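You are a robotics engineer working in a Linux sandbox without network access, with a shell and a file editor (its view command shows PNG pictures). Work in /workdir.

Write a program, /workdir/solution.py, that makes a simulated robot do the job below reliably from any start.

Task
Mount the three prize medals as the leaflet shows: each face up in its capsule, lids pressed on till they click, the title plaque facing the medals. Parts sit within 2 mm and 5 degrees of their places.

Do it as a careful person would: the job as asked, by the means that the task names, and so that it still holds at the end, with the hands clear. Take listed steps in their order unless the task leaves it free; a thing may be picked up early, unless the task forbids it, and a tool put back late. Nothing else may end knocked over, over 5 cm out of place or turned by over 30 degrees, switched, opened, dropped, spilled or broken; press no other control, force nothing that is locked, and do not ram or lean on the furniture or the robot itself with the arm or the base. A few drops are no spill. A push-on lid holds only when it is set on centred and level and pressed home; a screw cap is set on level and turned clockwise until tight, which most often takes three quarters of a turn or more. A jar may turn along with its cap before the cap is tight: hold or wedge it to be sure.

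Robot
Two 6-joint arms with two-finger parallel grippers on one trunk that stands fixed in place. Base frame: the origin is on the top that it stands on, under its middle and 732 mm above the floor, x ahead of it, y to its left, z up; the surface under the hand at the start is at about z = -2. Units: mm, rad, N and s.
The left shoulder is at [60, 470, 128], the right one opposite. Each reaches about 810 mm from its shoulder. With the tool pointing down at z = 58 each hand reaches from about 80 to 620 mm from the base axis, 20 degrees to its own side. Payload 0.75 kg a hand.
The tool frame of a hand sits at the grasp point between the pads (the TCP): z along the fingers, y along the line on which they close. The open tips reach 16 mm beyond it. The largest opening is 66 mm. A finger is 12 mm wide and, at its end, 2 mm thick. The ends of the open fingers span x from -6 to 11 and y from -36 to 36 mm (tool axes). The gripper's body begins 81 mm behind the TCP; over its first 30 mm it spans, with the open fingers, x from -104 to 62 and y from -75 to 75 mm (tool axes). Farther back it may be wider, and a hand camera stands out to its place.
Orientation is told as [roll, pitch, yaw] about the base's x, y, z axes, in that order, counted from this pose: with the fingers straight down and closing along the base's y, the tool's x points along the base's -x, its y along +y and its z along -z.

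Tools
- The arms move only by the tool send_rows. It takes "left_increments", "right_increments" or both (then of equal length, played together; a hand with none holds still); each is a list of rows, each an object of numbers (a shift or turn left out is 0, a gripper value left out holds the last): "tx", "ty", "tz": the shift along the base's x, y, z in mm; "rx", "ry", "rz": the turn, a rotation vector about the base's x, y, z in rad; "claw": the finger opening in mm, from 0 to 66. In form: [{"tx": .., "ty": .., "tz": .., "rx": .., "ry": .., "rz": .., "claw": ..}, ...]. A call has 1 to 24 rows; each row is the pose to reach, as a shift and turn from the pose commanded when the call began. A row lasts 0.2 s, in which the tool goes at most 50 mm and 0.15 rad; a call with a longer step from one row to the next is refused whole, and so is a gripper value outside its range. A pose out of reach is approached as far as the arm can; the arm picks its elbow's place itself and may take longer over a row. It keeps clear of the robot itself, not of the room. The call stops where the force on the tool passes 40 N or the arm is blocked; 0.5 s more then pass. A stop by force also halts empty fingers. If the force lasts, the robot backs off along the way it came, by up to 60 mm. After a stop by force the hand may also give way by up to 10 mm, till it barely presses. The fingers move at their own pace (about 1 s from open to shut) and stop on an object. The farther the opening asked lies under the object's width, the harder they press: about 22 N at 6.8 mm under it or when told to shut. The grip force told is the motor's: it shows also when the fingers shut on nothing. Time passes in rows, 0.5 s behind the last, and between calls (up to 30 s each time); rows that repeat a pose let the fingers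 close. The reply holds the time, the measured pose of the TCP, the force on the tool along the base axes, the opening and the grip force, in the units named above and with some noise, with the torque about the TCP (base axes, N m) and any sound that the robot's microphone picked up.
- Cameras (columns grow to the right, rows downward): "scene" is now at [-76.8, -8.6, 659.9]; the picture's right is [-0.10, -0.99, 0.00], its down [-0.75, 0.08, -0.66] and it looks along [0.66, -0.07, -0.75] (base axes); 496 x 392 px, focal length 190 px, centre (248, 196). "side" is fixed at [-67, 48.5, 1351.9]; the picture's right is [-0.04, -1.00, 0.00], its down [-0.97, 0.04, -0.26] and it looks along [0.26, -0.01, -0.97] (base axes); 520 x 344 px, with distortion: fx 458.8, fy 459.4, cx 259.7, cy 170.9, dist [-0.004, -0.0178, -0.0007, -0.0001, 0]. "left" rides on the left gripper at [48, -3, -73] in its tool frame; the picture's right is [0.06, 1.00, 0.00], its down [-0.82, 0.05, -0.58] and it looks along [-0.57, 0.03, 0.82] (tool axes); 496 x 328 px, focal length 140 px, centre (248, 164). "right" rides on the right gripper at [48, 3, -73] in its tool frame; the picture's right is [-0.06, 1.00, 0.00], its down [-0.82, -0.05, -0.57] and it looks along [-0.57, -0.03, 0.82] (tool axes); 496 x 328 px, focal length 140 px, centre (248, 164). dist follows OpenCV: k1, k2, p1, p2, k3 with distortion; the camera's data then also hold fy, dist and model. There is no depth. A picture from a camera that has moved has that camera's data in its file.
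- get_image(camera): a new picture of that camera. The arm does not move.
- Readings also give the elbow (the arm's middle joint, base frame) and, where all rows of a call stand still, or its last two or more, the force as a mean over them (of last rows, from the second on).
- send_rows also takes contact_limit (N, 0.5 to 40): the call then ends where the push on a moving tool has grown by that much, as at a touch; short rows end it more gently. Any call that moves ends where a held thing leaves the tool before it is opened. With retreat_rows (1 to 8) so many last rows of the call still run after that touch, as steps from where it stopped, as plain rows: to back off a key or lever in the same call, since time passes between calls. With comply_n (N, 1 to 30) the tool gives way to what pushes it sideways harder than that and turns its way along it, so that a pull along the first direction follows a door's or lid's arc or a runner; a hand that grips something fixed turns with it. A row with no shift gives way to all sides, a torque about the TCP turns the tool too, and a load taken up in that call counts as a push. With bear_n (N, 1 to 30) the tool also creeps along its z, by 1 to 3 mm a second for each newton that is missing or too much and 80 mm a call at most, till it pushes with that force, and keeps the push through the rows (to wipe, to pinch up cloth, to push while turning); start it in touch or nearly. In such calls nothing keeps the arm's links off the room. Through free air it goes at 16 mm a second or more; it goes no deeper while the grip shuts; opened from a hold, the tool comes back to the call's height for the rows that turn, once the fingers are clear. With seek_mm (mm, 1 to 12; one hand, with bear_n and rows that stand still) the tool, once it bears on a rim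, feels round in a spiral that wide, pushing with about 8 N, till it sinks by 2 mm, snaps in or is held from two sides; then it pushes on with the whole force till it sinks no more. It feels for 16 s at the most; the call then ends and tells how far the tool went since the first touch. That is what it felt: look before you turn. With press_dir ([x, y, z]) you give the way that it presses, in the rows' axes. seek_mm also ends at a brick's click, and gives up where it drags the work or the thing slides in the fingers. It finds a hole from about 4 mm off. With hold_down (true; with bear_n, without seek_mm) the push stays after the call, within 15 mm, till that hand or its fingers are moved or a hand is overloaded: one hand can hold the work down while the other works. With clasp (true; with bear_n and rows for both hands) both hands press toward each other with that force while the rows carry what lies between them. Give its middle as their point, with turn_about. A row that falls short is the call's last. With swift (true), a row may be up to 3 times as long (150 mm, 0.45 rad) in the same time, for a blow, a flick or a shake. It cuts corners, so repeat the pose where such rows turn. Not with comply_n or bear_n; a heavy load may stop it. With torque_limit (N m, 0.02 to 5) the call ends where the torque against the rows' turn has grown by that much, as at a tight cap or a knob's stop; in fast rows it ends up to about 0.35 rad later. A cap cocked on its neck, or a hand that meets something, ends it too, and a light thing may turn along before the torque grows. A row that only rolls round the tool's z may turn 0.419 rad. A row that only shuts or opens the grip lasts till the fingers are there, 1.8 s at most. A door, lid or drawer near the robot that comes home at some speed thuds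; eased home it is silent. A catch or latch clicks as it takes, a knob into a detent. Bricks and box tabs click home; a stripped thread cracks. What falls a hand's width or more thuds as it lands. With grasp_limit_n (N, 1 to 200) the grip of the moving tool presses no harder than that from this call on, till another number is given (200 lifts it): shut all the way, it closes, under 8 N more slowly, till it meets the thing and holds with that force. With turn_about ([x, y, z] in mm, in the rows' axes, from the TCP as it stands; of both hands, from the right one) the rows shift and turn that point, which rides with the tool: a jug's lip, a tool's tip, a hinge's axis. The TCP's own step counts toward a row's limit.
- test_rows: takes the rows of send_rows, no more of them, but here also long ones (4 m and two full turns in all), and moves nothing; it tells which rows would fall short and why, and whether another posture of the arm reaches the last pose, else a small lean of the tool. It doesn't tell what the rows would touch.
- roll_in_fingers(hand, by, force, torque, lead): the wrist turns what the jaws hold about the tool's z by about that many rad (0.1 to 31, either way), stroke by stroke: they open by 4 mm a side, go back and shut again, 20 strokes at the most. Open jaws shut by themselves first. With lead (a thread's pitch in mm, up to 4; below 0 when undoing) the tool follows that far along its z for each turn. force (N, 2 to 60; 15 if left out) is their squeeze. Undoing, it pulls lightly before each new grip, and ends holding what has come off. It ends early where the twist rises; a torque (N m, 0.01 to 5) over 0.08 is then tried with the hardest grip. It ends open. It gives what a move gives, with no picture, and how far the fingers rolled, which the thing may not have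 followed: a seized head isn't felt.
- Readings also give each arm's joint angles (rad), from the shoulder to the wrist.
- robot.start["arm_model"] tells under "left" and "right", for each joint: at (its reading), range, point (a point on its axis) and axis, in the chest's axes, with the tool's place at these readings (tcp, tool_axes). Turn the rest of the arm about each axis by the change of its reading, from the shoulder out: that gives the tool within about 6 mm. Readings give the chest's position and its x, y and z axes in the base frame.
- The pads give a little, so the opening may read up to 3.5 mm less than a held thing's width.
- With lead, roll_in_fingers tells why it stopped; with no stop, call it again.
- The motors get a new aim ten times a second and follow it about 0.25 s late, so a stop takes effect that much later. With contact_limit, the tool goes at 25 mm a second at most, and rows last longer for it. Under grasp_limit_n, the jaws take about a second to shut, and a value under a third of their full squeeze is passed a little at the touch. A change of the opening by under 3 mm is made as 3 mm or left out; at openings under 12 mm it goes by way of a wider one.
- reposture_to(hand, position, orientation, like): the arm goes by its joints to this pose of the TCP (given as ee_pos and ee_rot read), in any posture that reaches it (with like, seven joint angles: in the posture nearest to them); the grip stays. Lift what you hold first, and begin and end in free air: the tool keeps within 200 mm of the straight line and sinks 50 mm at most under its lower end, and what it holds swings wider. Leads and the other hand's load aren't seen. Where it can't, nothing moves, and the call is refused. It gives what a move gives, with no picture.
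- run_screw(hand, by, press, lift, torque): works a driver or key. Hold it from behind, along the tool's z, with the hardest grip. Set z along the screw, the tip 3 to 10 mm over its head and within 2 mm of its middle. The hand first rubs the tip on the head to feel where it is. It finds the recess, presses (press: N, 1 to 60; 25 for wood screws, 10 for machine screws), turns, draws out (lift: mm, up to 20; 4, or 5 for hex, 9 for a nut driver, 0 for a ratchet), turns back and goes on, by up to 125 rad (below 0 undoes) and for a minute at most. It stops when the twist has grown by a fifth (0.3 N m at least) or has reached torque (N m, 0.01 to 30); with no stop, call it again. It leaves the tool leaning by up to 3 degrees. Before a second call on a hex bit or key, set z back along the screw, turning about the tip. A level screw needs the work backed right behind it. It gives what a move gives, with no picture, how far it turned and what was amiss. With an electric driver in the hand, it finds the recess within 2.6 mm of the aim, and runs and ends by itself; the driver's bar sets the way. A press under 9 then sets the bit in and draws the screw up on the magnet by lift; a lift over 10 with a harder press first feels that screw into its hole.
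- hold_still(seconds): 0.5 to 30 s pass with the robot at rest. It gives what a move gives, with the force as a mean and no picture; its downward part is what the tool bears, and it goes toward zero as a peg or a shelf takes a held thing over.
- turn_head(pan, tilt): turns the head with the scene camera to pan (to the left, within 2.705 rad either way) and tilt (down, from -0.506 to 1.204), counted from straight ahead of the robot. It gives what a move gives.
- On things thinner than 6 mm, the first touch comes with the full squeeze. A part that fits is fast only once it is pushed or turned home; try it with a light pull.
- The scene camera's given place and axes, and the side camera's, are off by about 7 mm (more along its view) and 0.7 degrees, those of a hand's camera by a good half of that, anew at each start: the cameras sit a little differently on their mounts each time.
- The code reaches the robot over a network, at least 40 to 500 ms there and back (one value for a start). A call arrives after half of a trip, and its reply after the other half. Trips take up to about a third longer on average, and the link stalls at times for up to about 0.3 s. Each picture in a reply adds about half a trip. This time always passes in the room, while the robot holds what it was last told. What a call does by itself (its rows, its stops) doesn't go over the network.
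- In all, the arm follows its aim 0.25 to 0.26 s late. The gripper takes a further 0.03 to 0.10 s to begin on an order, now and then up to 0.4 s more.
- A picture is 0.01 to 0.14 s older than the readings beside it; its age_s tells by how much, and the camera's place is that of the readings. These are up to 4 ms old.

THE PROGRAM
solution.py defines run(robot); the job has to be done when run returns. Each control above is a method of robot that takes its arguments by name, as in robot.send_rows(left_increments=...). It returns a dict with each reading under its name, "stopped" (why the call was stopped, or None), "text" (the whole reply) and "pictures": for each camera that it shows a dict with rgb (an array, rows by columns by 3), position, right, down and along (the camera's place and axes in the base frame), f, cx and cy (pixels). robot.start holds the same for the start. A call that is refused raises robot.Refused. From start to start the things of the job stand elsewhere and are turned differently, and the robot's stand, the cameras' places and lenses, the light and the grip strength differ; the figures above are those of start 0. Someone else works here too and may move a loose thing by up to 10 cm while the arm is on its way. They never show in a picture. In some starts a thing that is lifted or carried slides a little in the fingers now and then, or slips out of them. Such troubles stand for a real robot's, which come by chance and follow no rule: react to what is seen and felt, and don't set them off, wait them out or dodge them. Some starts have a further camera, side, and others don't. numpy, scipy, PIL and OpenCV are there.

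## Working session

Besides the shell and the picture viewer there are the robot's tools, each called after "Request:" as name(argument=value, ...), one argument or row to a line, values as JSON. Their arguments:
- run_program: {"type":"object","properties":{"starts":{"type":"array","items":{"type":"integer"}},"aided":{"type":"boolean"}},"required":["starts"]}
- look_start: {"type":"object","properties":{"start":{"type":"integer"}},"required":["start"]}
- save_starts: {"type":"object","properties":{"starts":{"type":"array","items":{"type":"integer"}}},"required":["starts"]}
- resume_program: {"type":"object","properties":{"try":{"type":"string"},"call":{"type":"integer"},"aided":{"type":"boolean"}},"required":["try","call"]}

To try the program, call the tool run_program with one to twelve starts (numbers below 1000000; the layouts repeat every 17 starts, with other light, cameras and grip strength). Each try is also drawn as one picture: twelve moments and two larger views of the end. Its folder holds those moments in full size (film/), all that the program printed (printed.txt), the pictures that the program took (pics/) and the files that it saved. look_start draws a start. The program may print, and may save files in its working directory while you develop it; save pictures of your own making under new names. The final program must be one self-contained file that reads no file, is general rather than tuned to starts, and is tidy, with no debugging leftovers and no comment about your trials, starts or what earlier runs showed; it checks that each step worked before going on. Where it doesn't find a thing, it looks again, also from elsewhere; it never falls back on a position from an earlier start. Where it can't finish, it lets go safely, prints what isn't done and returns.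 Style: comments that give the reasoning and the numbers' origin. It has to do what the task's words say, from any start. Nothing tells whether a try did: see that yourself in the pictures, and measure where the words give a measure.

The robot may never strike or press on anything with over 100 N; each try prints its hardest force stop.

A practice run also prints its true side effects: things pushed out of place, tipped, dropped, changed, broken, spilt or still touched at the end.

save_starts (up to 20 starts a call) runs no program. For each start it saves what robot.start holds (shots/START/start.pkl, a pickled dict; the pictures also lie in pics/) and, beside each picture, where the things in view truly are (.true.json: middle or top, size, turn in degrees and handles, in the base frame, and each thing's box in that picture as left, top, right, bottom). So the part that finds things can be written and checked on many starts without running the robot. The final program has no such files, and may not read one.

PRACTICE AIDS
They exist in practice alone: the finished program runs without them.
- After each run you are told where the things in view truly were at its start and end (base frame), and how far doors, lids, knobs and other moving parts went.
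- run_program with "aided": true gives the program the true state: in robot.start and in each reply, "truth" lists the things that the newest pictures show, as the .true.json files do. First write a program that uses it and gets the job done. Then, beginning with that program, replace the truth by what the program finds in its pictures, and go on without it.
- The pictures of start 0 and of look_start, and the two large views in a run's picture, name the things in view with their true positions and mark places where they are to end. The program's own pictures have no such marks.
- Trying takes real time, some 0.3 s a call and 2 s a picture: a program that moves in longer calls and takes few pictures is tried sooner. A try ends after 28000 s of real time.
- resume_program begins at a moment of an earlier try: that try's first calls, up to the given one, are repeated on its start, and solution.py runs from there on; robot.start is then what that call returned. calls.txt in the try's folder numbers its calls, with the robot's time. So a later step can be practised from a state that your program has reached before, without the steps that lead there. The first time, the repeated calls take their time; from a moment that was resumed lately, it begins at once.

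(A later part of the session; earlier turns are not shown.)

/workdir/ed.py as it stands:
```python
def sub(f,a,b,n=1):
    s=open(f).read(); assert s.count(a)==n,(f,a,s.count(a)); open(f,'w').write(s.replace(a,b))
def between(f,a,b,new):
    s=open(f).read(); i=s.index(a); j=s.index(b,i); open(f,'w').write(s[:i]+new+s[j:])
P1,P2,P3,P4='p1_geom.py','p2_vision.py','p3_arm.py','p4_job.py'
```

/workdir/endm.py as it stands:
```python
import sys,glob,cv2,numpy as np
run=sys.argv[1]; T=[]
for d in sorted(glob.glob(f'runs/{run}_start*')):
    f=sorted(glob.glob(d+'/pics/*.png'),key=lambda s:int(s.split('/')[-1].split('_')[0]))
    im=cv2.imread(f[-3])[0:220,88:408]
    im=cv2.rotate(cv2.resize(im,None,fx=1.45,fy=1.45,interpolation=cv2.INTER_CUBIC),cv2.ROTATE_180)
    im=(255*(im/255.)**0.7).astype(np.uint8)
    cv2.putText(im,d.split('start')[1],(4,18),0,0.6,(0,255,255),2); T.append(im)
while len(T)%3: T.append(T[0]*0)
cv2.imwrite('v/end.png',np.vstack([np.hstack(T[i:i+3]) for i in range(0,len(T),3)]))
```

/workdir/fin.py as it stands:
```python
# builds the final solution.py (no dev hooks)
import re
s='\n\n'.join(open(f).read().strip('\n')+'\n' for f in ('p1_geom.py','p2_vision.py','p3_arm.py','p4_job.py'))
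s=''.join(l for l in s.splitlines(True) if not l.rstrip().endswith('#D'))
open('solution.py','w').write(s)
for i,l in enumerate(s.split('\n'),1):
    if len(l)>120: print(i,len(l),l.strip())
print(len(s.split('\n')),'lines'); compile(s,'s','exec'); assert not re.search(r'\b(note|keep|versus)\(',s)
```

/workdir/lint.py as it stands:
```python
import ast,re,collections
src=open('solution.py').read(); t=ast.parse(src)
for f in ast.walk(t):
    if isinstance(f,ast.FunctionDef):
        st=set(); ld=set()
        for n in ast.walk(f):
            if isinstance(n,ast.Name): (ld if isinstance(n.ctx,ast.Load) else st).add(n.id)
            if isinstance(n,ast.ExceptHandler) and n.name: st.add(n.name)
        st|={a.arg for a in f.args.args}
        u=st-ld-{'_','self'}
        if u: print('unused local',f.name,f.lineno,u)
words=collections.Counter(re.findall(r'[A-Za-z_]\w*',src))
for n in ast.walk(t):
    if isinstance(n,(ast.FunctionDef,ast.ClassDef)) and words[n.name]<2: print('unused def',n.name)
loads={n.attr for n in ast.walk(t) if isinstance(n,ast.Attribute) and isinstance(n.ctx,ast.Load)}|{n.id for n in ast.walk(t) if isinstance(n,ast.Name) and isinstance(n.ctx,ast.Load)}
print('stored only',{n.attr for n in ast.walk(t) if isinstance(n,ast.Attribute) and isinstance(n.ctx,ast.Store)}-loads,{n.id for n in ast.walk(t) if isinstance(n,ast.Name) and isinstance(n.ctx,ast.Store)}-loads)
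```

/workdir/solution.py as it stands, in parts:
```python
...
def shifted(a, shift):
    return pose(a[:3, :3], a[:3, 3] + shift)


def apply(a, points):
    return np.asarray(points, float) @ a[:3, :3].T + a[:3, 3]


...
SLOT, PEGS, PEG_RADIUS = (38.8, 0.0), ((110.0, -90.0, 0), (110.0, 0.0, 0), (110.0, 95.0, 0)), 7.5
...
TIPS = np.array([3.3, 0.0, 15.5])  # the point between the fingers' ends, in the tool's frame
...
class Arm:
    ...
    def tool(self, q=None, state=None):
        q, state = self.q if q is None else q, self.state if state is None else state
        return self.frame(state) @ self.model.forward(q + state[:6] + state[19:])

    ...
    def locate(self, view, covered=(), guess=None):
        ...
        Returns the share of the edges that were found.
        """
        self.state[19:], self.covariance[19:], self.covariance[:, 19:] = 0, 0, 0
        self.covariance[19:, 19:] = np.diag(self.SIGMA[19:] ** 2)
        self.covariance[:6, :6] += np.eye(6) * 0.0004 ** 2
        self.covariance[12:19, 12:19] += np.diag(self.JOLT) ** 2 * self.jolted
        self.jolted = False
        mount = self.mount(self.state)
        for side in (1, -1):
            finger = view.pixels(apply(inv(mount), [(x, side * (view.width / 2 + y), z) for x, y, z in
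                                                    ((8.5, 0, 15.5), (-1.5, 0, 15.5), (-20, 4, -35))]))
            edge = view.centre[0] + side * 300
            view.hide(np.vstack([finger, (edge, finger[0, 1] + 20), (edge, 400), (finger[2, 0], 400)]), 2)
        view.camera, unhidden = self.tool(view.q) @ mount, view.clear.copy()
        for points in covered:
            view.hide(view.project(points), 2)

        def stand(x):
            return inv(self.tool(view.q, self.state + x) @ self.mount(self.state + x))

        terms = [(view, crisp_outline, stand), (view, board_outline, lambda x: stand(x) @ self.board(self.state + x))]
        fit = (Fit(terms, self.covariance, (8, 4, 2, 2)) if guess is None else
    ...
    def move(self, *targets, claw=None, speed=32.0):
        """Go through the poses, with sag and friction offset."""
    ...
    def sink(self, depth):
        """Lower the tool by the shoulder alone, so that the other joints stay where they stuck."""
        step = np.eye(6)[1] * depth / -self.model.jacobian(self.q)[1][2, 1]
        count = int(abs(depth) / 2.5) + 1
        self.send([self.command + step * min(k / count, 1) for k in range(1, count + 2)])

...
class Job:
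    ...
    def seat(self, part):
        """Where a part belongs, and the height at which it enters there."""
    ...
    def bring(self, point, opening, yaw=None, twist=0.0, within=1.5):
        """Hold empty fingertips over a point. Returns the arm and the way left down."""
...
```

```bash
cd /workdir; cat > u11.py <<'E'
from ed import *
sub(P4,'''        for side in (1, -1):
            # With the plaque home, the shut fingers' sloping backs touch it from 51 mm off the middle.
            arm, left = self.bring(np.array([SLOT[0], side * 85.0, 38.0]), 0, 0.0, within=2.5)
            arm.sink(left)
            arm.move(shifted(arm.tool(), (SLOT[0], side * 48.0, 38.0) - apply(arm.tool(), TIPS)), speed=4)
''','''        x = self.seat(plaque)[0][0]
        for side in (1, -1):
            # With the plaque home, the shut fingers' sloping backs touch it from 51 mm off the middle.
            arm, left = self.bring(np.array([x, side * 85.0, 38.0]), 0, 0.0, within=2.5)
            arm.sink(left)
            arm.move(shifted(arm.tool(), (x, side * 48.0, 38.0) - apply(arm.tool(), TIPS)), speed=4)
''')
E
python3 u11.py; python3 fin.py; python3 lint.py | grep -c centre; mkdir -p old/v16; cp p?_*.py old/v16/; cp solution.py old/v16/solution_final.py; diff old/v15/solution_final.py solution.py
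```

```text
1698 lines
0
1381c1381
<                 raise Trouble("it has to be set down and taken anew")
---
>                 raise Trouble("it has shifted in the fingers")
1453a1454
>         x = self.seat(plaque)[0][0]
1456c1457
<             arm, left = self.bring(np.array([SLOT[0], side * 85.0, 38.0]), 0, 0.0, within=2.5)
---
>             arm, left = self.bring(np.array([x, side * 85.0, 38.0]), 0, 0.0, within=2.5)
1458c1459
<             arm.move(shifted(arm.tool(), (SLOT[0], side * 48.0, 38.0) - apply(arm.tool(), TIPS)), speed=4)
---
>             arm.move(shifted(arm.tool(), (x, side * 48.0, 38.0) - apply(arm.tool(), TIPS)), speed=4)
1623a1625
>                     print(f"{part.name}: it is set down and taken anew")
1652c1654
<                 continue
---
>                 print(f"{part.name}: {trouble}")
```

Request:
run_program(
  starts=[304,305,306,307,308,4103,15877,62011,130457,388002,641913,902246],
)

```text
start 304: the program ran to its end; ended at 1094 s after 612 calls; force stops 0; side effects: none; picture: runs/048_start304/film.png
truly, at the start (base frame, mm): small capsule cup middle [399.0, 243.0, 18.0], turned -88.0 degrees; bronze prize medal middle [351.0, -71.0, 25.0], turned -96.0 degrees; large capsule cup middle [280.0, 95.0, 22.0], turned 82.0 degrees; gold prize medal middle [341.0, -161.0, 25.0], turned -96.0 degrees; medium capsule cup middle [322.0, 176.0, 22.0], turned 71.0 degrees; silver prize medal middle [361.0, 23.0, 25.0], turned -96.0 degrees; title plaque middle [398.0, 140.0, 30.0], turned -96.0 degrees; small capsule lid middle [326.0, -251.0, 18.0], turned -71.0 degrees; large capsule lid middle [148.0, -344.0, 18.0], turned 175.0 degrees; medium capsule lid middle [324.0, -365.0, 18.0], turned 56.0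 degrees; medal stand middle [242.0, -59.0, 27.0], turned -96.0 degrees; medal board middle [286.0, -64.0, 12.0], turned -96.0 degrees; medal leaflet middle [528.0, -125.0, 132.0], turned -95.0 degrees; sleeve heat sealer bar middle [597.0, 248.0, 96.0], turned to -0.0 degrees (shut 0.0, open 24.0); picture postcard middle [687.0, -174.0, 308.0], turned -96.0 degrees; library seal press lever middle [314.0, 512.0, 132.0], turned to -0.0 degrees (shut 0.0, open 26.0)
truly, at the end (base frame, mm): small capsule cup middle [239.0, 17.0, 38.0], turned 152.0 degrees; bronze prize medal middle [239.0, 17.0, 44.0], turned -97.0 degrees; large capsule cup middle [231.0, -58.0, 38.0], turned 84.0 degrees; gold prize medal middle [230.0, -59.0, 44.0], turned -96.0 degrees; medium capsule cup middle [222.0, -136.0, 38.0], turned 13.0 degrees; silver prize medal middle [222.0, -137.0, 44.0], turned -96.0 degrees; title plaque middle [280.0, -62.0, 46.0], turned -96.0 degrees; small capsule lid middle [239.0, 17.0, 45.0], turned -37.0 degrees; large capsule lid middle [231.0, -58.0, 45.0], turned -146.0 degrees; medium capsule lid middle [222.0, -136.0, 45.0], turned 78.0 degrees; library seal press lever middle [314.0, 512.0, 132.0], turned to -0.0 degrees (shut 0.0, open 26.0); library seal press seal die middle [341.0, 509.0, 58.0], slid to -0.0 (shut 0.0, open 16.0); postage printer print key middle [495.0, -455.0, 130.0], slid to -0.0 (shut 0.0, open 3.0); library seal press middle [341.0, 509.0, 50.0], turned -96.0 degrees; numbering press knob middle [207.0, -634.0, 75.0], turned to -0.0 degrees (shut 0.0, open 18.0); postage printer middle [508.0, -456.0, 62.0], turned -96.0 degrees
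truly, parts that move: sleeve heat sealer bar turns from 0 (shut) to 24 (open) degrees: -0 at the start, -0 to -0 on the way, -0 at the end; library seal press lever turns from 0 (shut) to 26 (open) degrees: -0 at the start, -0 to -0 on the way, -0 at the end; library seal press seal die slides from 0 (shut) to 16 (open) mm: -0 at the start, -0 to -0 on the way, -0 at the end; postage printer print key slides from 0 (shut) to 3 (open) mm: -0 at the start, -0 to -0 on the way, -0 at the end; numbering press knob turns from 0 (shut) to 18 (open) degrees: -0 at the start, -0 to -0 on the way, -0 at the end; coin counting bank zero key slides from 0 (shut) to 3 (open) mm: -0 at the start, -0 to -0 on the way, -0 at the end; hole punch lever turns from 0 (shut) to 20 (open) degrees: -0 at the start, -0 to -0 on the way, -0 at the end; desk right top drawer slides from 0 (shut) to 360 (open) mm: 30.3 at the start, 30.3 to 30.3 on the way, 30.3 at the end
large cup: the arm stopped: stopped in row 13 (left hand): the held thing left the tool; the commanded pose is now the measured one
large medal: it is not in the fingers
All three medals and the plaque are mounted.

start 305: the program ran to its end; ended at 726 s after 495 calls; force stops 0; side effects: none; picture: runs/048_start305/film.png
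truly, at the start (base frame, mm): small capsule cup middle [146.0, 311.0, 14.0], turned -157.0 degrees; bronze prize medal middle [374.0, 68.0, 21.0], turned -83.0 degrees; large capsule cup middle [245.0, 244.0, 18.0], turned 100.0 degrees; gold prize medal middle [385.0, -21.0, 21.0], turned -83.0 degrees; medium capsule cup middle [295.0, 364.0, 18.0], turned -118.0 degrees; silver prize medal middle [363.0, 162.0, 21.0], turned -83.0 degrees; title plaque middle [372.0, 284.0, 26.0], turned -83.0 degrees; small capsule lid middle [390.0, -177.0, 14.0], turned 45.0 degrees; large capsule lid middle [243.0, -228.0, 14.0], turned 119.0 degrees; medium capsule lid middle [310.0, -124.0, 14.0], turned 99.0 degrees; numbering press knob middle [363.0, -512.0, 71.0], turned to -0.0 degrees (shut 0.0, open 18.0); numbering press middle [367.0, -512.0, 39.0], turned -83.0 degrees; sleeve heat sealer bar middle [541.0, 436.0, 92.0], turned to -0.0 degrees (shut 0.0, open 24.0); postage printer print key middle [603.0, -272.0, 126.0], slid to -0.0 (shut 0.0, open 3.0); postcard bundle middle [665.0, -491.0, 51.0], turned -102.0 degrees; postcard bundle middle [653.0, -483.0, 29.0], turned -76.0 degrees
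truly, at the end (base frame, mm): small capsule cup middle [246.0, 130.0, 34.0], turned 173.0 degrees; bronze prize medal middle [245.0, 130.0, 40.0], turned -85.0 degrees; large capsule cup middle [255.0, 53.0, 34.0], turned 83.0 degrees; gold prize medal middle [255.0, 53.0, 40.0], turned -83.0 degrees; medium capsule cup middle [264.0, -23.0, 34.0], turned -170.0 degrees; silver prize medal middle [264.0, -24.0, 40.0], turned -84.0 degrees; title plaque middle [304.0, 59.0, 42.0], turned -83.0 degrees; small capsule lid middle [246.0, 130.0, 41.0], turned 106.0 degrees; large capsule lid middle [255.0, 53.0, 41.0], turned 134.0 degrees; medium capsule lid middle [264.0, -23.0, 41.0], turned 105.0 degrees; numbering press knob middle [363.0, -512.0, 71.0], turned to -0.0 degrees (shut 0.0, open 18.0); library seal press lever middle [206.0, 627.0, 128.0], turned to -0.0 degrees (shut 0.0, open 26.0); numbering press middle [367.0, -512.0, 39.0], turned -83.0 degrees; library seal press seal die middle [232.0, 630.0, 55.0], slid to -0.0 (shut 0.0, open 16.0); sleeve heat sealer bar middle [541.0, 436.0, 92.0], turned to -0.0 degrees (shut 0.0, open 24.0); library seal press middle [232.0, 630.0, 46.0], turned -83.0 degrees
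truly, parts that move: numbering press knob turns from 0 (shut) to 18 (open) degrees: -0 at the start, -0 to -0 on the way, -0 at the end; sleeve heat sealer bar turns from 0 (shut) to 24 (open) degrees: -0 at the start, -0 to -0 on the way, -0 at the end; postage printer print key slides from 0 (shut) to 3 (open) mm: -0 at the start, -0 to -0 on the way, -0 at the end; library seal press lever turns from 0 (shut) to 26 (open) degrees: -0 at the start, -0 to -0 on the way, -0 at the end; library seal press seal die slides from 0 (shut) to 16 (open) mm: -0 at the start, -0 to -0 on the way, -0 at the end; desk right top drawer slides from 0 (shut) to 360 (open) mm: 0 at the start, 0 to 0 on the way, 0 at the end
medium medal: the arm stopped: stopped in row 5 (left hand): the held thing left the tool; the commanded pose is now the measured one
All three medals and the plaque are mounted.

start 306: the program ran to its end; ended at 859 s after 513 calls; force stops 0; side effects: none; picture: runs/048_start306/film.png
truly, at the start (base frame, mm): small capsule cup middle [248.0, 296.0, 20.0], turned -15.0 degrees; bronze prize medal middle [383.0, 2.0, 23.0], turned -96.0 degrees; large capsule cup middle [267.0, 190.0, 20.0], turned -96.0 degrees; gold prize medal middle [374.0, -87.0, 23.0], turned -96.0 degrees; medium capsule cup middle [316.0, 295.0, 20.0], turned -161.0 degrees; silver prize medal middle [393.0, 97.0, 23.0], turned -96.0 degrees; title plaque middle [428.0, 214.0, 28.0], turned -96.0 degrees; small capsule lid middle [381.0, -193.0, 16.0], turned 84.0 degrees; large capsule lid middle [161.0, -301.0, 10.0], turned -45.0 degrees; medium capsule lid middle [169.0, -154.0, 13.0], turned -169.0 degrees; postage printer print key middle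 [531.0, -380.0, 128.0], slid to -0.0 (shut 0.0, open 3.0); numbering press knob middle [244.0, -562.0, 73.0], turned to -0.0 degrees (shut 0.0, open 18.0); postage printer middle [543.0, -381.0, 60.0], turned -96.0 degrees; postcard bundle middle [543.0, -608.0, 53.0], turned -115.0 degrees; postcard bundle middle [533.0, -597.0, 31.0], turned -89.0 degrees; numbering press middle [248.0, -562.0, 41.0], turned -96.0 degrees
truly, at the end (base frame, mm): small capsule cup middle [271.0, 91.0, 36.0], turned -29.0 degrees; bronze prize medal middle [270.0, 91.0, 42.0], turned -96.0 degrees; large capsule cup middle [263.0, 15.0, 36.0], turned -110.0 degrees; gold prize medal middle [263.0, 14.0, 42.0], turned -96.0 degrees; medium capsule cup middle [255.0, -63.0, 36.0], turned 169.0 degrees; silver prize medal middle [255.0, -63.0, 42.0], turned -95.0 degrees; title plaque middle [312.0, 10.0, 44.0], turned -96.0 degrees; small capsule lid middle [271.0, 91.0, 43.0], turned 110.0 degrees; large capsule lid middle [263.0, 15.0, 43.0], turned -39.0 degrees; medium capsule lid middle [255.0, -63.0, 43.0], turned 144.0 degrees; library seal press lever middle [342.0, 585.0, 130.0], turned to -0.0 degrees (shut 0.0, open 26.0); numbering press knob middle [244.0, -562.0, 73.0], turned to -0.0 degrees (shut 0.0, open 18.0); library seal press seal die middle [369.0, 582.0, 56.0], slid to -0.0 (shut 0.0, open 16.0); numbering press middle [248.0, -562.0, 41.0], turned -96.0 degrees; postage printer print key middle [531.0, -380.0, 128.0], slid to -0.0 (shut 0.0, open 3.0); library seal press middle [369.0, 582.0, 48.0], turned -96.0 degrees
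truly, parts that move: postage printer print key slides from 0 (shut) to 3 (open) mm: -0 at the start, -0 to -0 on the way, -0 at the end; numbering press knob turns from 0 (shut) to 18 (open) degrees: -0 at the start, -0 to -0 on the way, -0 at the end; library seal press lever turns from 0 (shut) to 26 (open) degrees: -0 at the start, -0 to -0 on the way, -0 at the end; library seal press seal die slides from 0 (shut) to 16 (open) mm: -0 at the start, -0 to -0 on the way, -0 at the end; sleeve heat sealer bar turns from 0 (shut) to 24 (open) degrees: -0 at the start, -0 to -0 on the way, -0 at the end; desk right top drawer slides from 0 (shut) to 360 (open) mm: 0 at the start, 0 to 0 on the way, 0 at the end
medium medal: the arm stopped: stopped in row 3 (left hand): the held thing left the tool; the commanded pose is now the measured one
medium medal: it is not in the fingers
All three medals and the plaque are mounted.

start 307: the program ran to its end; ended at 737 s after 518 calls; force stops 0; side effects: none; picture: runs/048_start307/film.png
truly, at the start (base frame, mm): small capsule cup middle [173.0, 211.0, 6.0], turned -27.0 degrees; bronze prize medal middle [371.0, -68.0, 16.0], turned -92.0 degrees; large capsule cup middle [331.0, 191.0, 13.0], turned -10.0 degrees; gold prize medal middle [368.0, -158.0, 16.0], turned -92.0 degrees; medium capsule cup middle [253.0, 256.0, 9.0], turned -89.0 degrees; silver prize medal middle [374.0, 27.0, 16.0], turned -92.0 degrees; title plaque middle [401.0, 146.0, 21.0], turned -92.0 degrees; small capsule lid middle [332.0, -234.0, 9.0], turned 131.0 degrees; large capsule lid middle [204.0, -383.0, 6.0], turned 56.0 degrees; medium capsule lid middle [170.0, -241.0, 7.0], turned 43.0 degrees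; postage printer print key middle [546.0, -439.0, 121.0], slid to -0.0 (shut 0.0, open 3.0); postage printer middle [558.0, -439.0, 53.0], turned -92.0 degrees; numbering press knob middle [273.0, -640.0, 66.0], turned to -0.0 degrees (shut 0.0, open 18.0); numbering press middle [277.0, -640.0, 34.0], turned -92.0 degrees; postcard bundle middle [574.0, -665.0, 46.0], turned -111.0 degrees; postage printer plug middle [711.0, -524.0, 121.0], turned -92.0 degrees
truly, at the end (base frame, mm): small capsule cup middle [254.0, 12.0, 29.0], turned 16.0 degrees; bronze prize medal middle [253.0, 13.0, 35.0], turned -92.0 degrees; large capsule cup middle [251.0, -65.0, 29.0], turned -39.0 degrees; gold prize medal middle [250.0, -65.0, 35.0], turned -92.0 degrees; medium capsule cup middle [248.0, -143.0, 29.0], turned -97.0 degrees; silver prize medal middle [248.0, -143.0, 35.0], turned -90.0 degrees; title plaque middle [300.0, -65.0, 37.0], turned -92.0 degrees; small capsule lid middle [254.0, 12.0, 36.0], turned 154.0 degrees; large capsule lid middle [251.0, -65.0, 36.0], turned 55.0 degrees; medium capsule lid middle [248.0, -143.0, 36.0], turned -41.0 degrees; library seal press lever middle [288.0, 510.0, 124.0], turned to -0.0 degrees (shut 0.0, open 26.0); library seal press seal die middle [315.0, 509.0, 50.0], slid to -0.0 (shut 0.0, open 16.0); library seal press middle [315.0, 509.0, 41.0], turned -92.0 degrees; numbering press knob middle [273.0, -640.0, 66.0], turned to -0.0 degrees (shut 0.0, open 18.0); postage printer print key middle [546.0, -439.0, 121.0], slid to -0.0 (shut 0.0, open 3.0); coin counting bank zero key middle [527.0, 557.0, 71.0], slid to -0.0 (shut 0.0, open 3.0)
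truly, parts that move: postage printer print key slides from 0 (shut) to 3 (open) mm: -0 at the start, -0 to -0 on the way, -0 at the end; numbering press knob turns from 0 (shut) to 18 (open) degrees: -0 at the start, -0 to -0 on the way, -0 at the end; library seal press lever turns from 0 (shut) to 26 (open) degrees: -0 at the start, -0 to -0 on the way, -0 at the end; library seal press seal die slides from 0 (shut) to 16 (open) mm: -0 at the start, -0 to -0 on the way, -0 at the end; coin counting bank zero key slides from 0 (shut) to 3 (open) mm: -0 at the start, -0 to -0 on the way, -0 at the end; sleeve heat sealer bar turns from 0 (shut) to 24 (open) degrees: -0 at the start, -0 to -0 on the way, -0 at the end; desk right top drawer slides from 0 (shut) to 360 (open) mm: 0 at the start, 0 to 0 on the way, 0 at the end
title plaque: it has shifted in the fingers
title plaque: it is set down and taken anew
title plaque: it is set down and taken anew
All three medals and the plaque are mounted.

start 308: the program ran to its end; ended at 891 s after 446 calls; force stops 0; side effects: none; picture: runs/048_start308/film.png
truly, at the start (base frame, mm): small capsule cup middle [229.0, 273.0, 13.0], turned 105.0 degrees; bronze prize medal middle [366.0, 5.0, 16.0], turned -94.0 degrees; large capsule cup middle [316.0, 286.0, 13.0], turned -2.0 degrees; gold prize medal middle [360.0, -85.0, 16.0], turned -94.0 degrees; medium capsule cup middle [458.0, 245.0, 7.0], turned 172.0 degrees; silver prize medal middle [372.0, 100.0, 16.0], turned -94.0 degrees; title plaque middle [402.0, 218.0, 20.0], turned -94.0 degrees; small capsule lid middle [359.0, -220.0, 9.0], turned 61.0 degrees; large capsule lid middle [226.0, -302.0, 7.0], turned 83.0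 degrees; medium capsule lid middle [158.0, -167.0, 6.0], turned 179.0 degrees; medal stand middle [256.0, 12.0, 17.0], turned -94.0 degrees; medal board middle [301.0, 9.0, 2.0], turned -94.0 degrees; medal leaflet middle [556.0, -55.0, 123.0], turned -97.0 degrees; library seal press lever middle [301.0, 585.0, 123.0], turned to -0.0 degrees (shut 0.0, open 26.0); library seal press seal die middle [328.0, 584.0, 49.0], slid to -0.0 (shut 0.0, open 16.0); sleeve heat sealer bar middle [597.0, 336.0, 87.0], turned to -0.0 degrees (shut 0.0, open 24.0)
truly, at the end (base frame, mm): small capsule cup middle [251.0, 89.0, 29.0], turned 90.0 degrees; bronze prize medal middle [250.0, 89.0, 34.0], turned -93.0 degrees; large capsule cup middle [246.0, 13.0, 29.0], turned -35.0 degrees; gold prize medal middle [245.0, 12.0, 34.0], turned -95.0 degrees; medium capsule cup middle [241.0, -65.0, 29.0], turned 96.0 degrees; silver prize medal middle [240.0, -65.0, 34.0], turned -93.0 degrees; title plaque middle [295.0, 10.0, 36.0], turned -93.0 degrees; small capsule lid middle [251.0, 89.0, 35.0], turned 90.0 degrees; large capsule lid middle [246.0, 13.0, 35.0], turned 162.0 degrees; medium capsule lid middle [241.0, -65.0, 35.0], turned 130.0 degrees; library seal press lever middle [301.0, 585.0, 123.0], turned to -0.0 degrees (shut 0.0, open 26.0); numbering press knob middle [250.0, -564.0, 65.0], turned to -0.0 degrees (shut 0.0, open 18.0); library seal press seal die middle [328.0, 584.0, 49.0], slid to -0.0 (shut 0.0, open 16.0); numbering press middle [254.0, -564.0, 33.0], turned -94.0 degrees; postage printer print key middle [529.0, -371.0, 120.0], slid to -0.0 (shut 0.0, open 3.0); library seal press middle [328.0, 584.0, 40.0], turned -94.0 degrees
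truly, parts that move: library seal press lever turns from 0 (shut) to 26 (open) degrees: -0 at the start, -0 to -0 on the way, -0 at the end; library seal press seal die slides from 0 (shut) to 16 (open) mm: -0 at the start, -0 to -0 on the way, -0 at the end; sleeve heat sealer bar turns from 0 (shut) to 24 (open) degrees: -0 at the start, -0 to -0 on the way, -0 at the end; numbering press knob turns from 0 (shut) to 18 (open) degrees: -0 at the start, -0 to -0 on the way, -0 at the end; postage printer print key slides from 0 (shut) to 3 (open) mm: -0 at the start, -0 to -0 on the way, -0 at the end; desk right top drawer slides from 0 (shut) to 360 (open) mm: 0 at the start, 0 to 0 on the way, 0 at the end
All three medals and the plaque are mounted.

start 4103: the program ran to its end; ended at 880 s after 548 calls; force stops 0; side effects: none; picture: runs/048_start4103/film.png
truly, at the start (base frame, mm): small capsule cup middle [287.0, 221.0, 17.0], turned 75.0 degrees; bronze prize medal middle [398.0, -2.0, 20.0], turned -95.0 degrees; large capsule cup middle [362.0, 283.0, 17.0], turned 108.0 degrees; gold prize medal middle [389.0, -92.0, 20.0], turned -95.0 degrees; medium capsule cup middle [456.0, 297.0, 17.0], turned 98.0 degrees; silver prize medal middle [407.0, 92.0, 20.0], turned -95.0 degrees; title plaque middle [441.0, 209.0, 25.0], turned -95.0 degrees; small capsule lid middle [414.0, -204.0, 13.0], turned 114.0 degrees; large capsule lid middle [262.0, -341.0, -1.0], turned 96.0 degrees; medium capsule lid middle [216.0, -156.0, 13.0], turned 141.0 degrees; medal stand middle [288.0, 8.0, 22.0], turned -95.0 degrees; medal board middle [333.0, 4.0, 7.0], turned -95.0 degrees; medal leaflet middle [592.0, -28.0, 127.0],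 turned -99.0 degrees; postage printer print key middle [548.0, -383.0, 125.0], slid to -0.0 (shut 0.0, open 3.0); picture postcard middle [736.0, -100.0, 303.0], turned -95.0 degrees; library seal press lever middle [352.0, 580.0, 128.0], turned to -0.0 degrees (shut 0.0, open 26.0)
truly, at the end (base frame, mm): small capsule cup middle [286.0, 86.0, 33.0], turned 60.0 degrees; bronze prize medal middle [286.0, 85.0, 39.0], turned -95.0 degrees; large capsule cup middle [277.0, 9.0, 33.0], turned 79.0 degrees; gold prize medal middle [277.0, 9.0, 39.0], turned -96.0 degrees; medium capsule cup middle [270.0, -69.0, 33.0], turned -73.0 degrees; silver prize medal middle [270.0, -69.0, 39.0], turned -96.0 degrees; title plaque middle [327.0, 5.0, 41.0], turned -95.0 degrees; small capsule lid middle [286.0, 86.0, 40.0], turned 140.0 degrees; large capsule lid middle [277.0, 9.0, 40.0], turned 124.0 degrees; medium capsule lid middle [270.0, -69.0, 40.0], turned 138.0 degrees; library seal press lever middle [352.0, 580.0, 128.0], turned to -0.0 degrees (shut 0.0, open 26.0); numbering press knob middle [263.0, -567.0, 70.0], turned to -0.0 degrees (shut 0.0, open 18.0); library seal press seal die middle [379.0, 577.0, 54.0], slid to -0.0 (shut 0.0, open 16.0); numbering press middle [267.0, -567.0, 38.0], turned -95.0 degrees; library seal press middle [379.0, 577.0, 45.0], turned -95.0 degrees; postage printer print key middle [548.0, -383.0, 125.0], slid to -0.0 (shut 0.0, open 3.0)
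truly, parts that move: postage printer print key slides from 0 (shut) to 3 (open) mm: -0 at the start, -0 to -0 on the way, -0 at the end; library seal press lever turns from 0 (shut) to 26 (open) degrees: -0 at the start, -0 to -0 on the way, -0 at the end; library seal press seal die slides from 0 (shut) to 16 (open) mm: -0 at the start, -0 to -0 on the way, -0 at the end; numbering press knob turns from 0 (shut) to 18 (open) degrees: -0 at the start, -0 to -0 on the way, -0 at the end; sleeve heat sealer bar turns from 0 (shut) to 24 (open) degrees: -0 at the start, -0 to -0 on the way, -0 at the end; hole punch lever turns from 0 (shut) to 20 (open) degrees: -0 at the start, -0 to -0 on the way, -0 at the end; desk right top drawer slides from 0 (shut) to 360 (open) mm: 54.6 at the start, 54.6 to 54.6 on the way, 54.6 at the end
medium cup: the arm stopped: stopped in row 5 (left hand): the held thing left the tool; the commanded pose is now the measured one
medium cup: it lies otherwise than planned
All three medals and the plaque are mounted.

start 15877: the program ran to its end; ended at 878 s after 496 calls; force stops 0; side effects: none; picture: runs/048_start15877/film.png
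truly, at the start (base frame, mm): small capsule cup middle [146.0, 311.0, 14.0], turned -157.0 degrees; bronze prize medal middle [374.0, 68.0, 21.0], turned -83.0 degrees; large capsule cup middle [245.0, 244.0, 18.0], turned 100.0 degrees; gold prize medal middle [385.0, -21.0, 21.0], turned -83.0 degrees; medium capsule cup middle [295.0, 364.0, 18.0], turned -118.0 degrees; silver prize medal middle [363.0, 162.0, 21.0], turned -83.0 degrees; title plaque middle [372.0, 284.0, 26.0], turned -83.0 degrees; small capsule lid middle [390.0, -177.0, 14.0], turned 45.0 degrees; large capsule lid middle [243.0, -228.0, 14.0], turned 119.0 degrees; medium capsule lid middle [310.0, -124.0, 14.0], turned 99.0 degrees; numbering press knob middle [363.0, -512.0, 71.0], turned to -0.0 degrees (shut 0.0, open 18.0); numbering press middle [367.0, -512.0, 39.0], turned -83.0 degrees; postage printer print key middle [603.0, -272.0, 126.0], slid to -0.0 (shut 0.0, open 3.0); library seal press lever middle [206.0, 627.0, 128.0], turned to -0.0 degrees (shut 0.0, open 26.0); postcard bundle middle [665.0, -491.0, 51.0], turned -102.0 degrees; postcard bundle middle [653.0, -483.0, 29.0], turned -76.0 degrees
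truly, at the end (base frame, mm): small capsule cup middle [245.0, 129.0, 34.0], turned 153.0 degrees; bronze prize medal middle [245.0, 130.0, 40.0], turned -85.0 degrees; large capsule cup middle [255.0, 53.0, 34.0], turned 49.0 degrees; gold prize medal middle [254.0, 53.0, 40.0], turned -83.0 degrees; medium capsule cup middle [264.0, -23.0, 34.0], turned -159.0 degrees; silver prize medal middle [264.0, -23.0, 40.0], turned -82.0 degrees; title plaque middle [304.0, 59.0, 42.0], turned -83.0 degrees; small capsule lid middle [245.0, 129.0, 41.0], turned -161.0 degrees; large capsule lid middle [255.0, 53.0, 41.0], turned 128.0 degrees; medium capsule lid middle [264.0, -23.0, 41.0], turned 113.0 degrees; numbering press knob middle [363.0, -512.0, 71.0], turned to -0.0 degrees (shut 0.0, open 18.0); library seal press lever middle [206.0, 627.0, 128.0], turned to -0.0 degrees (shut 0.0, open 26.0); numbering press middle [367.0, -512.0, 39.0], turned -83.0 degrees; library seal press seal die middle [232.0, 630.0, 55.0], slid to -0.0 (shut 0.0, open 16.0); sleeve heat sealer bar middle [541.0, 436.0, 92.0], turned to -0.0 degrees (shut 0.0, open 24.0); library seal press middle [232.0, 630.0, 46.0], turned -83.0 degrees
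truly, parts that move: numbering press knob turns from 0 (shut) to 18 (open) degrees: -0 at the start, -0 to -0 on the way, -0 at the end; postage printer print key slides from 0 (shut) to 3 (open) mm: -0 at the start, -0 to -0 on the way, -0 at the end; library seal press lever turns from 0 (shut) to 26 (open) degrees: -0 at the start, -0 to -0 on the way, -0 at the end; library seal press seal die slides from 0 (shut) to 16 (open) mm: -0 at the start, -0 to -0 on the way, -0 at the end; sleeve heat sealer bar turns from 0 (shut) to 24 (open) degrees: -0 at the start, -0 to -0 on the way, -0 at the end; desk right top drawer slides from 0 (shut) to 360 (open) mm: 0 at the start, 0 to 0 on the way, 0 at the end
large cup: the arm stopped: stopped in row 5 (left hand): the held thing left the tool; the commanded pose is now the measured one
small lid: the arm stopped: stopped in row 10 (left hand): the held thing left the tool; the commanded pose is now the measured one
All three medals and the plaque are mounted.

start 62011: the program ran to its end; ended at 658 s after 452 calls; force stops 0; side effects: none; picture: runs/048_start62011/film.png
truly, at the start (base frame, mm): small capsule cup middle [180.0, 273.0, 8.0], turned 28.0 degrees; bronze prize medal middle [352.0, -71.0, 25.0], turned -95.0 degrees; large capsule cup middle [315.0, 251.0, 19.0], turned -45.0 degrees; gold prize medal middle [345.0, -160.0, 25.0], turned -95.0 degrees; medium capsule cup middle [327.0, 161.0, 22.0], turned -59.0 degrees; silver prize medal middle [360.0, 24.0, 25.0], turned -95.0 degrees; title plaque middle [393.0, 142.0, 29.0], turned -95.0 degrees; small capsule lid middle [324.0, -307.0, 18.0], turned 79.0 degrees; large capsule lid middle [144.0, -329.0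, 18.0], turned -40.0 degrees; medium capsule lid middle [239.0, -227.0, 18.0], turned 80.0 degrees; sleeve heat sealer bar middle [590.0, 255.0, 96.0], turned to -0.0 degrees (shut 0.0, open 24.0); medal stand middle [243.0, -62.0, 26.0], turned -95.0 degrees; medal board middle [287.0, -65.0, 11.0], turned -95.0 degrees; library seal press lever middle [300.0, 511.0, 132.0], turned to -0.0 degrees (shut 0.0, open 26.0); sleeve heat sealer middle [579.0, 256.0, 37.0], turned -95.0 degrees; library seal press seal die middle [327.0, 508.0, 58.0], slid to -0.0 (shut 0.0, open 16.0)
truly, at the end (base frame, mm): small capsule cup middle [239.0, 16.0, 38.0], turned 18.0 degrees; bronze prize medal middle [239.0, 15.0, 43.0], turned -97.0 degrees; large capsule cup middle [232.0, -61.0, 38.0], turned -164.0 degrees; gold prize medal middle [233.0, -61.0, 43.0], turned -96.0 degrees; medium capsule cup middle [226.0, -139.0, 38.0], turned -127.0 degrees; silver prize medal middle [225.0, -139.0, 43.0], turned -97.0 degrees; title plaque middle [281.0, -64.0, 45.0], turned -95.0 degrees; small capsule lid middle [239.0, 16.0, 44.0], turned 119.0 degrees; large capsule lid middle [232.0, -61.0, 44.0], turned -1.0 degrees; medium capsule lid middle [226.0, -139.0, 44.0], turned 90.0 degrees; library seal press lever middle [300.0, 511.0, 132.0], turned to -0.0 degrees (shut 0.0, open 26.0); library seal press seal die middle [327.0, 508.0, 58.0], slid to -0.0 (shut 0.0, open 16.0); library seal press middle [327.0, 508.0, 49.0], turned -95.0 degrees; postage printer print key middle [507.0, -450.0, 129.0], slid to -0.0 (shut 0.0, open 3.0); numbering press knob middle [224.0, -637.0, 74.0], turned to -0.0 degrees (shut 0.0, open 18.0); postage printer middle [519.0, -451.0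, 62.0], turned -95.0 degrees
truly, parts that move: sleeve heat sealer bar turns from 0 (shut) to 24 (open) degrees: -0 at the start, -0 to -0 on the way, -0 at the end; library seal press lever turns from 0 (shut) to 26 (open) degrees: -0 at the start, -0 to -0 on the way, -0 at the end; library seal press seal die slides from 0 (shut) to 16 (open) mm: -0 at the start, -0 to -0 on the way, -0 at the end; coin counting bank zero key slides from 0 (shut) to 3 (open) mm: -0 at the start, -0 to -0 on the way, -0 at the end; postage printer print key slides from 0 (shut) to 3 (open) mm: -0 at the start, -0 to -0 on the way, -0 at the end; numbering press knob turns from 0 (shut) to 18 (open) degrees: -0 at the start, -0 to -0 on the way, -0 at the end; hole punch lever turns from 0 (shut) to 20 (open) degrees: -0 at the start, -0 to -0 on the way, -0 at the end; desk right top drawer slides from 0 (shut) to 360 (open) mm: 0 at the start, 0 to 0 on the way, 0 at the end
large lid: it is not where it was
All three medals and the plaque are mounted.

start 130457: the program ran to its end; ended at 641 s after 432 calls; force stops 0; side effects: none; picture: runs/048_start130457/film.png
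truly, at the start (base frame, mm): small capsule cup middle [146.0, 311.0, 14.0], turned -157.0 degrees; bronze prize medal middle [374.0, 68.0, 21.0], turned -83.0 degrees; large capsule cup middle [245.0, 244.0, 18.0], turned 100.0 degrees; gold prize medal middle [385.0, -21.0, 21.0], turned -83.0 degrees; medium capsule cup middle [295.0, 364.0, 18.0], turned -118.0 degrees; silver prize medal middle [363.0, 162.0, 21.0], turned -83.0 degrees; title plaque middle [372.0, 284.0, 26.0], turned -83.0 degrees; small capsule lid middle [390.0, -177.0, 14.0], turned 45.0 degrees; large capsule lid middle [243.0, -228.0, 14.0], turned 119.0 degrees; medium capsule lid middle [310.0, -124.0, 14.0], turned 99.0 degrees; numbering press knob middle [363.0, -512.0, 71.0], turned to -0.0 degrees (shut 0.0, open 18.0); numbering press middle [367.0, -512.0, 39.0], turned -83.0 degrees; postage printer print key middle [603.0, -272.0, 126.0], slid to -0.0 (shut 0.0, open 3.0); postcard bundle middle [665.0, -491.0, 51.0], turned -102.0 degrees; postcard bundle middle [653.0, -483.0, 29.0], turned -76.0 degrees; sleeve heat sealer bar middle [541.0, 436.0, 92.0], turned to -0.0 degrees (shut 0.0, open 24.0)
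truly, at the end (base frame, mm): small capsule cup middle [246.0, 130.0, 34.0], turned 156.0 degrees; bronze prize medal middle [245.0, 130.0, 40.0], turned -85.0 degrees; large capsule cup middle [255.0, 53.0, 34.0], turned 85.0 degrees; gold prize medal middle [254.0, 53.0, 40.0], turned -82.0 degrees; medium capsule cup middle [264.0, -24.0, 34.0], turned -162.0 degrees; silver prize medal middle [264.0, -23.0, 40.0], turned -85.0 degrees; title plaque middle [304.0, 59.0, 42.0], turned -83.0 degrees; small capsule lid middle [246.0, 130.0, 41.0], turned 105.0 degrees; large capsule lid middle [255.0, 53.0, 41.0], turned 134.0 degrees; medium capsule lid middle [264.0, -24.0, 41.0], turned 110.0 degrees; numbering press knob middle [363.0, -512.0, 71.0], turned to -0.0 degrees (shut 0.0, open 18.0); library seal press lever middle [206.0, 627.0, 128.0], turned to -0.0 degrees (shut 0.0, open 26.0); numbering press middle [367.0, -512.0, 39.0], turned -83.0 degrees; library seal press seal die middle [232.0, 630.0, 55.0], slid to -0.0 (shut 0.0, open 16.0); sleeve heat sealer bar middle [541.0, 436.0, 92.0], turned to -0.0 degrees (shut 0.0, open 24.0); library seal press middle [232.0, 630.0, 46.0], turned -83.0 degrees
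truly, parts that move: numbering press knob turns from 0 (shut) to 18 (open) degrees: -0 at the start, -0 to -0 on the way, -0 at the end; postage printer print key slides from 0 (shut) to 3 (open) mm: -0 at the start, -0 to -0 on the way, -0 at the end; sleeve heat sealer bar turns from 0 (shut) to 24 (open) degrees: -0 at the start, -0 to -0 on the way, -0 at the end; library seal press lever turns from 0 (shut) to 26 (open) degrees: -0 at the start, -0 to -0 on the way, -0 at the end; library seal press seal die slides from 0 (shut) to 16 (open) mm: -0 at the start, -0 to -0 on the way, -0 at the end; desk right top drawer slides from 0 (shut) to 360 (open) mm: 0 at the start, 0 to 0 on the way, 0 at the end
All three medals and the plaque are mounted.

start 388002: the program ran to its end; ended at 685 s after 428 calls; force stops 0; side effects: none; picture: runs/048_start388002/film.png
truly, at the start (base frame, mm): small capsule cup middle [223.0, 310.0, 21.0], turned 29.0 degrees; bronze prize medal middle [376.0, -9.0, 24.0], turned -96.0 degrees; large capsule cup middle [269.0, 226.0, 21.0], turned -37.0 degrees; gold prize medal middle [367.0, -98.0, 24.0], turned -96.0 degrees; medium capsule cup middle [381.0, 292.0, 21.0], turned 25.0 degrees; silver prize medal middle [385.0, 86.0, 24.0], turned -96.0 degrees; title plaque middle [420.0, 203.0, 28.0], turned -96.0 degrees; small capsule lid middle [360.0, -231.0, 17.0], turned 71.0 degrees; large capsule lid middle [141.0, -258.0, 11.0], turned -126.0 degrees; medium capsule lid middle [224.0, -167.0, 17.0], turned -96.0 degrees; postage printer print key middle [525.0, -390.0, 128.0], slid to -0.0 (shut 0.0, open 3.0); numbering press knob middle [239.0, -573.0, 73.0], turned to -0.0 degrees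 (shut 0.0, open 18.0); postage printer middle [537.0, -391.0, 61.0], turned -96.0 degrees; postcard bundle middle [539.0, -618.0, 53.0], turned -115.0 degrees; postcard bundle middle [529.0, -607.0, 31.0], turned -89.0 degrees; numbering press middle [243.0, -573.0, 41.0], turned -96.0 degrees
truly, at the end (base frame, mm): small capsule cup middle [264.0, 79.0, 37.0], turned 17.0 degrees; bronze prize medal middle [263.0, 80.0, 42.0], turned -96.0 degrees; large capsule cup middle [256.0, 3.0, 37.0], turned -53.0 degrees; gold prize medal middle [256.0, 2.0, 42.0], turned -93.0 degrees; medium capsule cup middle [248.0, -75.0, 37.0], turned -18.0 degrees; silver prize medal middle [248.0, -75.0, 42.0], turned -98.0 degrees; title plaque middle [305.0, -1.0, 44.0], turned -96.0 degrees; small capsule lid middle [264.0, 79.0, 43.0], turned 103.0 degrees; large capsule lid middle [256.0, 3.0, 43.0], turned -156.0 degrees; medium capsule lid middle [248.0, -75.0, 43.0], turned -92.0 degrees; library seal press lever middle [332.0, 574.0, 131.0], turned to -0.0 degrees (shut 0.0, open 26.0); numbering press knob middle [239.0, -573.0, 73.0], turned to -0.0 degrees (shut 0.0, open 18.0); library seal press seal die middle [359.0, 571.0, 57.0], slid to -0.0 (shut 0.0, open 16.0); postage printer print key middle [525.0, -390.0, 128.0], slid to -0.0 (shut 0.0, open 3.0); numbering press middle [243.0, -573.0, 41.0], turned -96.0 degrees; library seal press middle [359.0, 571.0, 48.0], turned -96.0 degrees
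truly, parts that move: postage printer print key slides from 0 (shut) to 3 (open) mm: -0 at the start, -0 to -0 on the way, -0 at the end; numbering press knob turns from 0 (shut) to 18 (open) degrees: -0 at the start, -0 to -0 on the way, -0 at the end; library seal press lever turns from 0 (shut) to 26 (open) degrees: -0 at the start, -0 to -0 on the way, -0 at the end; library seal press seal die slides from 0 (shut) to 16 (open) mm: -0 at the start, -0 to -0 on the way, -0 at the end; sleeve heat sealer bar turns from 0 (shut) to 24 (open) degrees: -0 at the start, -0 to -0 on the way, -0 at the end; desk right top drawer slides from 0 (shut) to 360 (open) mm: 0 at the start, 0 to 0 on the way, 0 at the end
All three medals and the plaque are mounted.

start 641913: the program ran to its end; ended at 713 s after 426 calls; force stops 0; side effects: none; picture: runs/048_start641913/film.png
truly, at the start (base frame, mm): small capsule cup middle [249.0, 387.0, 22.0], turned 82.0 degrees; bronze prize medal middle [372.0, 84.0, 25.0], turned -88.0 degrees; large capsule cup middle [211.0, 243.0, 22.0], turned 112.0 degrees; gold prize medal middle [376.0, -6.0, 25.0], turned -88.0 degrees; medium capsule cup middle [322.0, 411.0, 15.0], turned -175.0 degrees; silver prize medal middle [369.0, 179.0, 25.0], turned -88.0 degrees; title plaque middle [387.0, 300.0, 29.0], turned -88.0 degrees; small capsule lid middle [367.0, -105.0, 18.0], turned -51.0 degrees; large capsule lid middle [242.0, -220.0, 18.0], turned -170.0 degrees; medium capsule lid middle [185.0, -103.0, 16.0], turned 69.0 degrees; numbering press knob middle [315.0, -493.0, 74.0], turned to -0.0 degrees (shut 0.0, open 18.0); numbering press middle [319.0, -493.0, 42.0], turned -88.0 degrees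; postcard bundle middle [617.0, -497.0, 54.0], turned -107.0 degrees; postcard bundle middle [606.0, -487.0, 32.0], turned -81.0 degrees; postage printer print key middle [573.0, -273.0, 130.0], slid to -0.0 (shut 0.0, open 3.0); postcard bundle middle [611.0, -492.0, 10.0], turned -98.0 degrees
truly, at the end (base frame, mm): small capsule cup middle [249.0, 156.0, 38.0], turned 43.0 degrees; bronze prize medal middle [249.0, 156.0, 43.0], turned -89.0 degrees; large capsule cup middle [252.0, 80.0, 38.0], turned 106.0 degrees; gold prize medal middle [251.0, 80.0, 43.0], turned -86.0 degrees; medium capsule cup middle [254.0, 2.0, 38.0], turned 93.0 degrees; silver prize medal middle [254.0, 2.0, 43.0], turned -89.0 degrees; title plaque middle [301.0, 81.0, 45.0], turned -88.0 degrees; small capsule lid middle [249.0, 156.0, 45.0], turned -3.0 degrees; large capsule lid middle [252.0, 80.0, 45.0], turned -156.0 degrees; medium capsule lid middle [254.0, 2.0, 45.0], turned -10.0 degrees; numbering press knob middle [315.0, -493.0, 74.0], turned to -0.0 degrees (shut 0.0, open 18.0); numbering press middle [319.0, -493.0, 42.0], turned -88.0 degrees; library seal press lever middle [249.0, 655.0, 132.0], turned to -0.0 degrees (shut 0.0, open 26.0); library seal press seal die middle [276.0, 656.0, 58.0], slid to -0.0 (shut 0.0, open 16.0); sleeve heat sealer bar middle [568.0, 437.0, 96.0], turned to -0.0 degrees (shut 0.0, open 24.0); library seal press middle [276.0, 656.0, 49.0], turned -88.0 degrees
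truly, parts that move: numbering press knob turns from 0 (shut) to 18 (open) degrees: -0 at the start, -0 to -0 on the way, -0 at the end; postage printer print key slides from 0 (shut) to 3 (open) mm: -0 at the start, -0 to -0 on the way, -0 at the end; library seal press lever turns from 0 (shut) to 26 (open) degrees: -0 at the start, -0 to -0 on the way, -0 at the end; library seal press seal die slides from 0 (shut) to 16 (open) mm: -0 at the start, -0 to -0 on the way, -0 at the end; sleeve heat sealer bar turns from 0 (shut) to 24 (open) degrees: -0 at the start, -0 to -0 on the way, -0 at the end; desk right top drawer slides from 0 (shut) to 360 (open) mm: 0 at the start, 0 to 0 on the way, 0 at the end
All three medals and the plaque are mounted.

start 902246: the program ran to its end; ended at 650 s after 434 calls; force stops 0; side effects: none; picture: runs/048_start902246/film.png
truly, at the start (base frame, mm): small capsule cup middle [232.0, 197.0, 20.0], turned 96.0 degrees; bronze prize medal middle [400.0, -92.0, 23.0], turned -90.0 degrees; large capsule cup middle [254.0, 124.0, 20.0], turned -170.0 degrees; gold prize medal middle [400.0, -182.0, 23.0], turned -90.0 degrees; medium capsule cup middle [415.0, 206.0, 20.0], turned -2.0 degrees; silver prize medal middle [399.0, 3.0, 23.0], turned -90.0 degrees; title plaque middle [421.0, 123.0, 27.0], turned -90.0 degrees; small capsule lid middle [392.0, -342.0, 16.0], turned -51.0 degrees; large capsule lid middle [245.0, -370.0, 16.0], turned 61.0 degrees; medium capsule lid middle [266.0, -266.0, 16.0], turned -90.0 degrees; medal stand middle [290.0, -93.0, 24.0], turned -90.0 degrees; medal board middle [335.0, -93.0, 9.0], turned -90.0 degrees; medal leaflet middle [596.0, -158.0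, 130.0], turned -88.0 degrees; library seal press lever middle [294.0, 482.0, 130.0], turned to -0.0 degrees (shut 0.0, open 26.0); library seal press seal die middle [321.0, 482.0, 56.0], slid to -0.0 (shut 0.0, open 16.0); sleeve heat sealer bar middle [606.0, 254.0, 93.0], turned to -0.0 degrees (shut 0.0, open 24.0)
truly, at the end (base frame, mm): small capsule cup middle [278.0, -18.0, 36.0], turned 86.0 degrees; bronze prize medal middle [278.0, -18.0, 41.0], turned -90.0 degrees; large capsule cup middle [278.0, -94.0, 36.0], turned -179.0 degrees; gold prize medal middle [278.0, -94.0, 41.0], turned -89.0 degrees; medium capsule cup middle [279.0, -172.0, 36.0], turned -90.0 degrees; silver prize medal middle [278.0, -172.0, 41.0], turned -90.0 degrees; title plaque middle [328.0, -92.0, 43.0], turned -89.0 degrees; small capsule lid middle [278.0, -18.0, 42.0], turned -13.0 degrees; large capsule lid middle [278.0, -94.0, 42.0], turned 93.0 degrees; medium capsule lid middle [279.0, -172.0, 42.0], turned -81.0 degrees; library seal press lever middle [294.0, 482.0, 130.0], turned to -0.0 degrees (shut 0.0, open 26.0); library seal press seal die middle [321.0, 482.0, 56.0], slid to -0.0 (shut 0.0, open 16.0); library seal press middle [321.0, 482.0, 47.0], turned -90.0 degrees; numbering press knob middle [324.0, -668.0, 72.0], turned to -0.0 degrees (shut 0.0, open 18.0); coin counting bank zero key middle [531.0, 539.0, 77.0], slid to -0.0 (shut 0.0, open 3.0); postage printer print key middle [589.0, -456.0, 127.0], slid to -0.0 (shut 0.0, open 3.0)
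truly, parts that move: library seal press lever turns from 0 (shut) to 26 (open) degrees: -0 at the start, -0 to -0 on the way, -0 at the end; library seal press seal die slides from 0 (shut) to 16 (open) mm: -0 at the start, -0 to -0 on the way, -0 at the end; sleeve heat sealer bar turns from 0 (shut) to 24 (open) degrees: -0 at the start, -0 to -0 on the way, -0 at the end; hole punch lever turns from 0 (shut) to 20 (open) degrees: -0 at the start, -0 to -0 on the way, -0 at the end; numbering press knob turns from 0 (shut) to 18 (open) degrees: -0 at the start, -0 to -0 on the way, -0 at the end; coin counting bank zero key slides from 0 (shut) to 3 (open) mm: -0 at the start, -0 to -0 on the way, -0 at the end; postage printer print key slides from 0 (shut) to 3 (open) mm: -0 at the start, -0 to -0 on the way, -0 at the end
medium cup: it is not where it was
title plaque: out of reach
All three medals and the plaque are mounted.
```

```bash
cd /workdir; cmp solution.py runs/048_start304/solution.py && cmp solution.py old/v16/solution_final.py && echo same; grep -cE "note\(|keep\(|versus|truth|pickle|open\(|#D" solution.py; grep -E "^(import|from) " solution.py; sed -i 's/\[0:220,88:408\]/[0:220,68:428]/; s/fx=1.45,fy=1.45/fx=1.4,fy=1.4/' endm.py; python3 endm.py 048; for d in runs/048_start*; do echo "$d: $(cut -c1-95 $d/printed.txt | tr '\n' '|')"; done
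```

```text
same
0
import copy
import itertools
import cv2
import numpy as np
from scipy.ndimage import gaussian_filter1d
from scipy.spatial.transform import Rotation
runs/048_start130457: All three medals and the plaque are mounted.|
runs/048_start15877: large cup: the arm stopped: stopped in row 5 (left hand): the held thing left the tool; the com|small lid: the arm stopped: stopped in row 10 (left hand): the held thing left the tool; the co|All three medals and the plaque are mounted.|
runs/048_start304: large cup: the arm stopped: stopped in row 13 (left hand): the held thing left the tool; the co|large medal: it is not in the fingers|All three medals and the plaque are mounted.|
runs/048_start305: medium medal: the arm stopped: stopped in row 5 (left hand): the held thing left the tool; the |All three medals and the plaque are mounted.|
runs/048_start306: medium medal: the arm stopped: stopped in row 3 (left hand): the held thing left the tool; the |medium medal: it is not in the fingers|All three medals and the plaque are mounted.|
runs/048_start307: title plaque: it has shifted in the fingers|title plaque: it is set down and taken anew|title plaque: it is set down and taken anew|All three medals and the plaque are mounted.|
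runs/048_start308: All three medals and the plaque are mounted.|
runs/048_start388002: All three medals and the plaque are mounted.|
runs/048_start4103: medium cup: the arm stopped: stopped in row 5 (left hand): the held thing left the tool; the co|medium cup: it lies otherwise than planned|All three medals and the plaque are mounted.|
runs/048_start62011: large lid: it is not where it was|All three medals and the plaque are mounted.|
runs/048_start641913: All three medals and the plaque are mounted.|
runs/048_start902246: medium cup: it is not where it was|title plaque: out of reach|All three medals and the plaque are mounted.|
```

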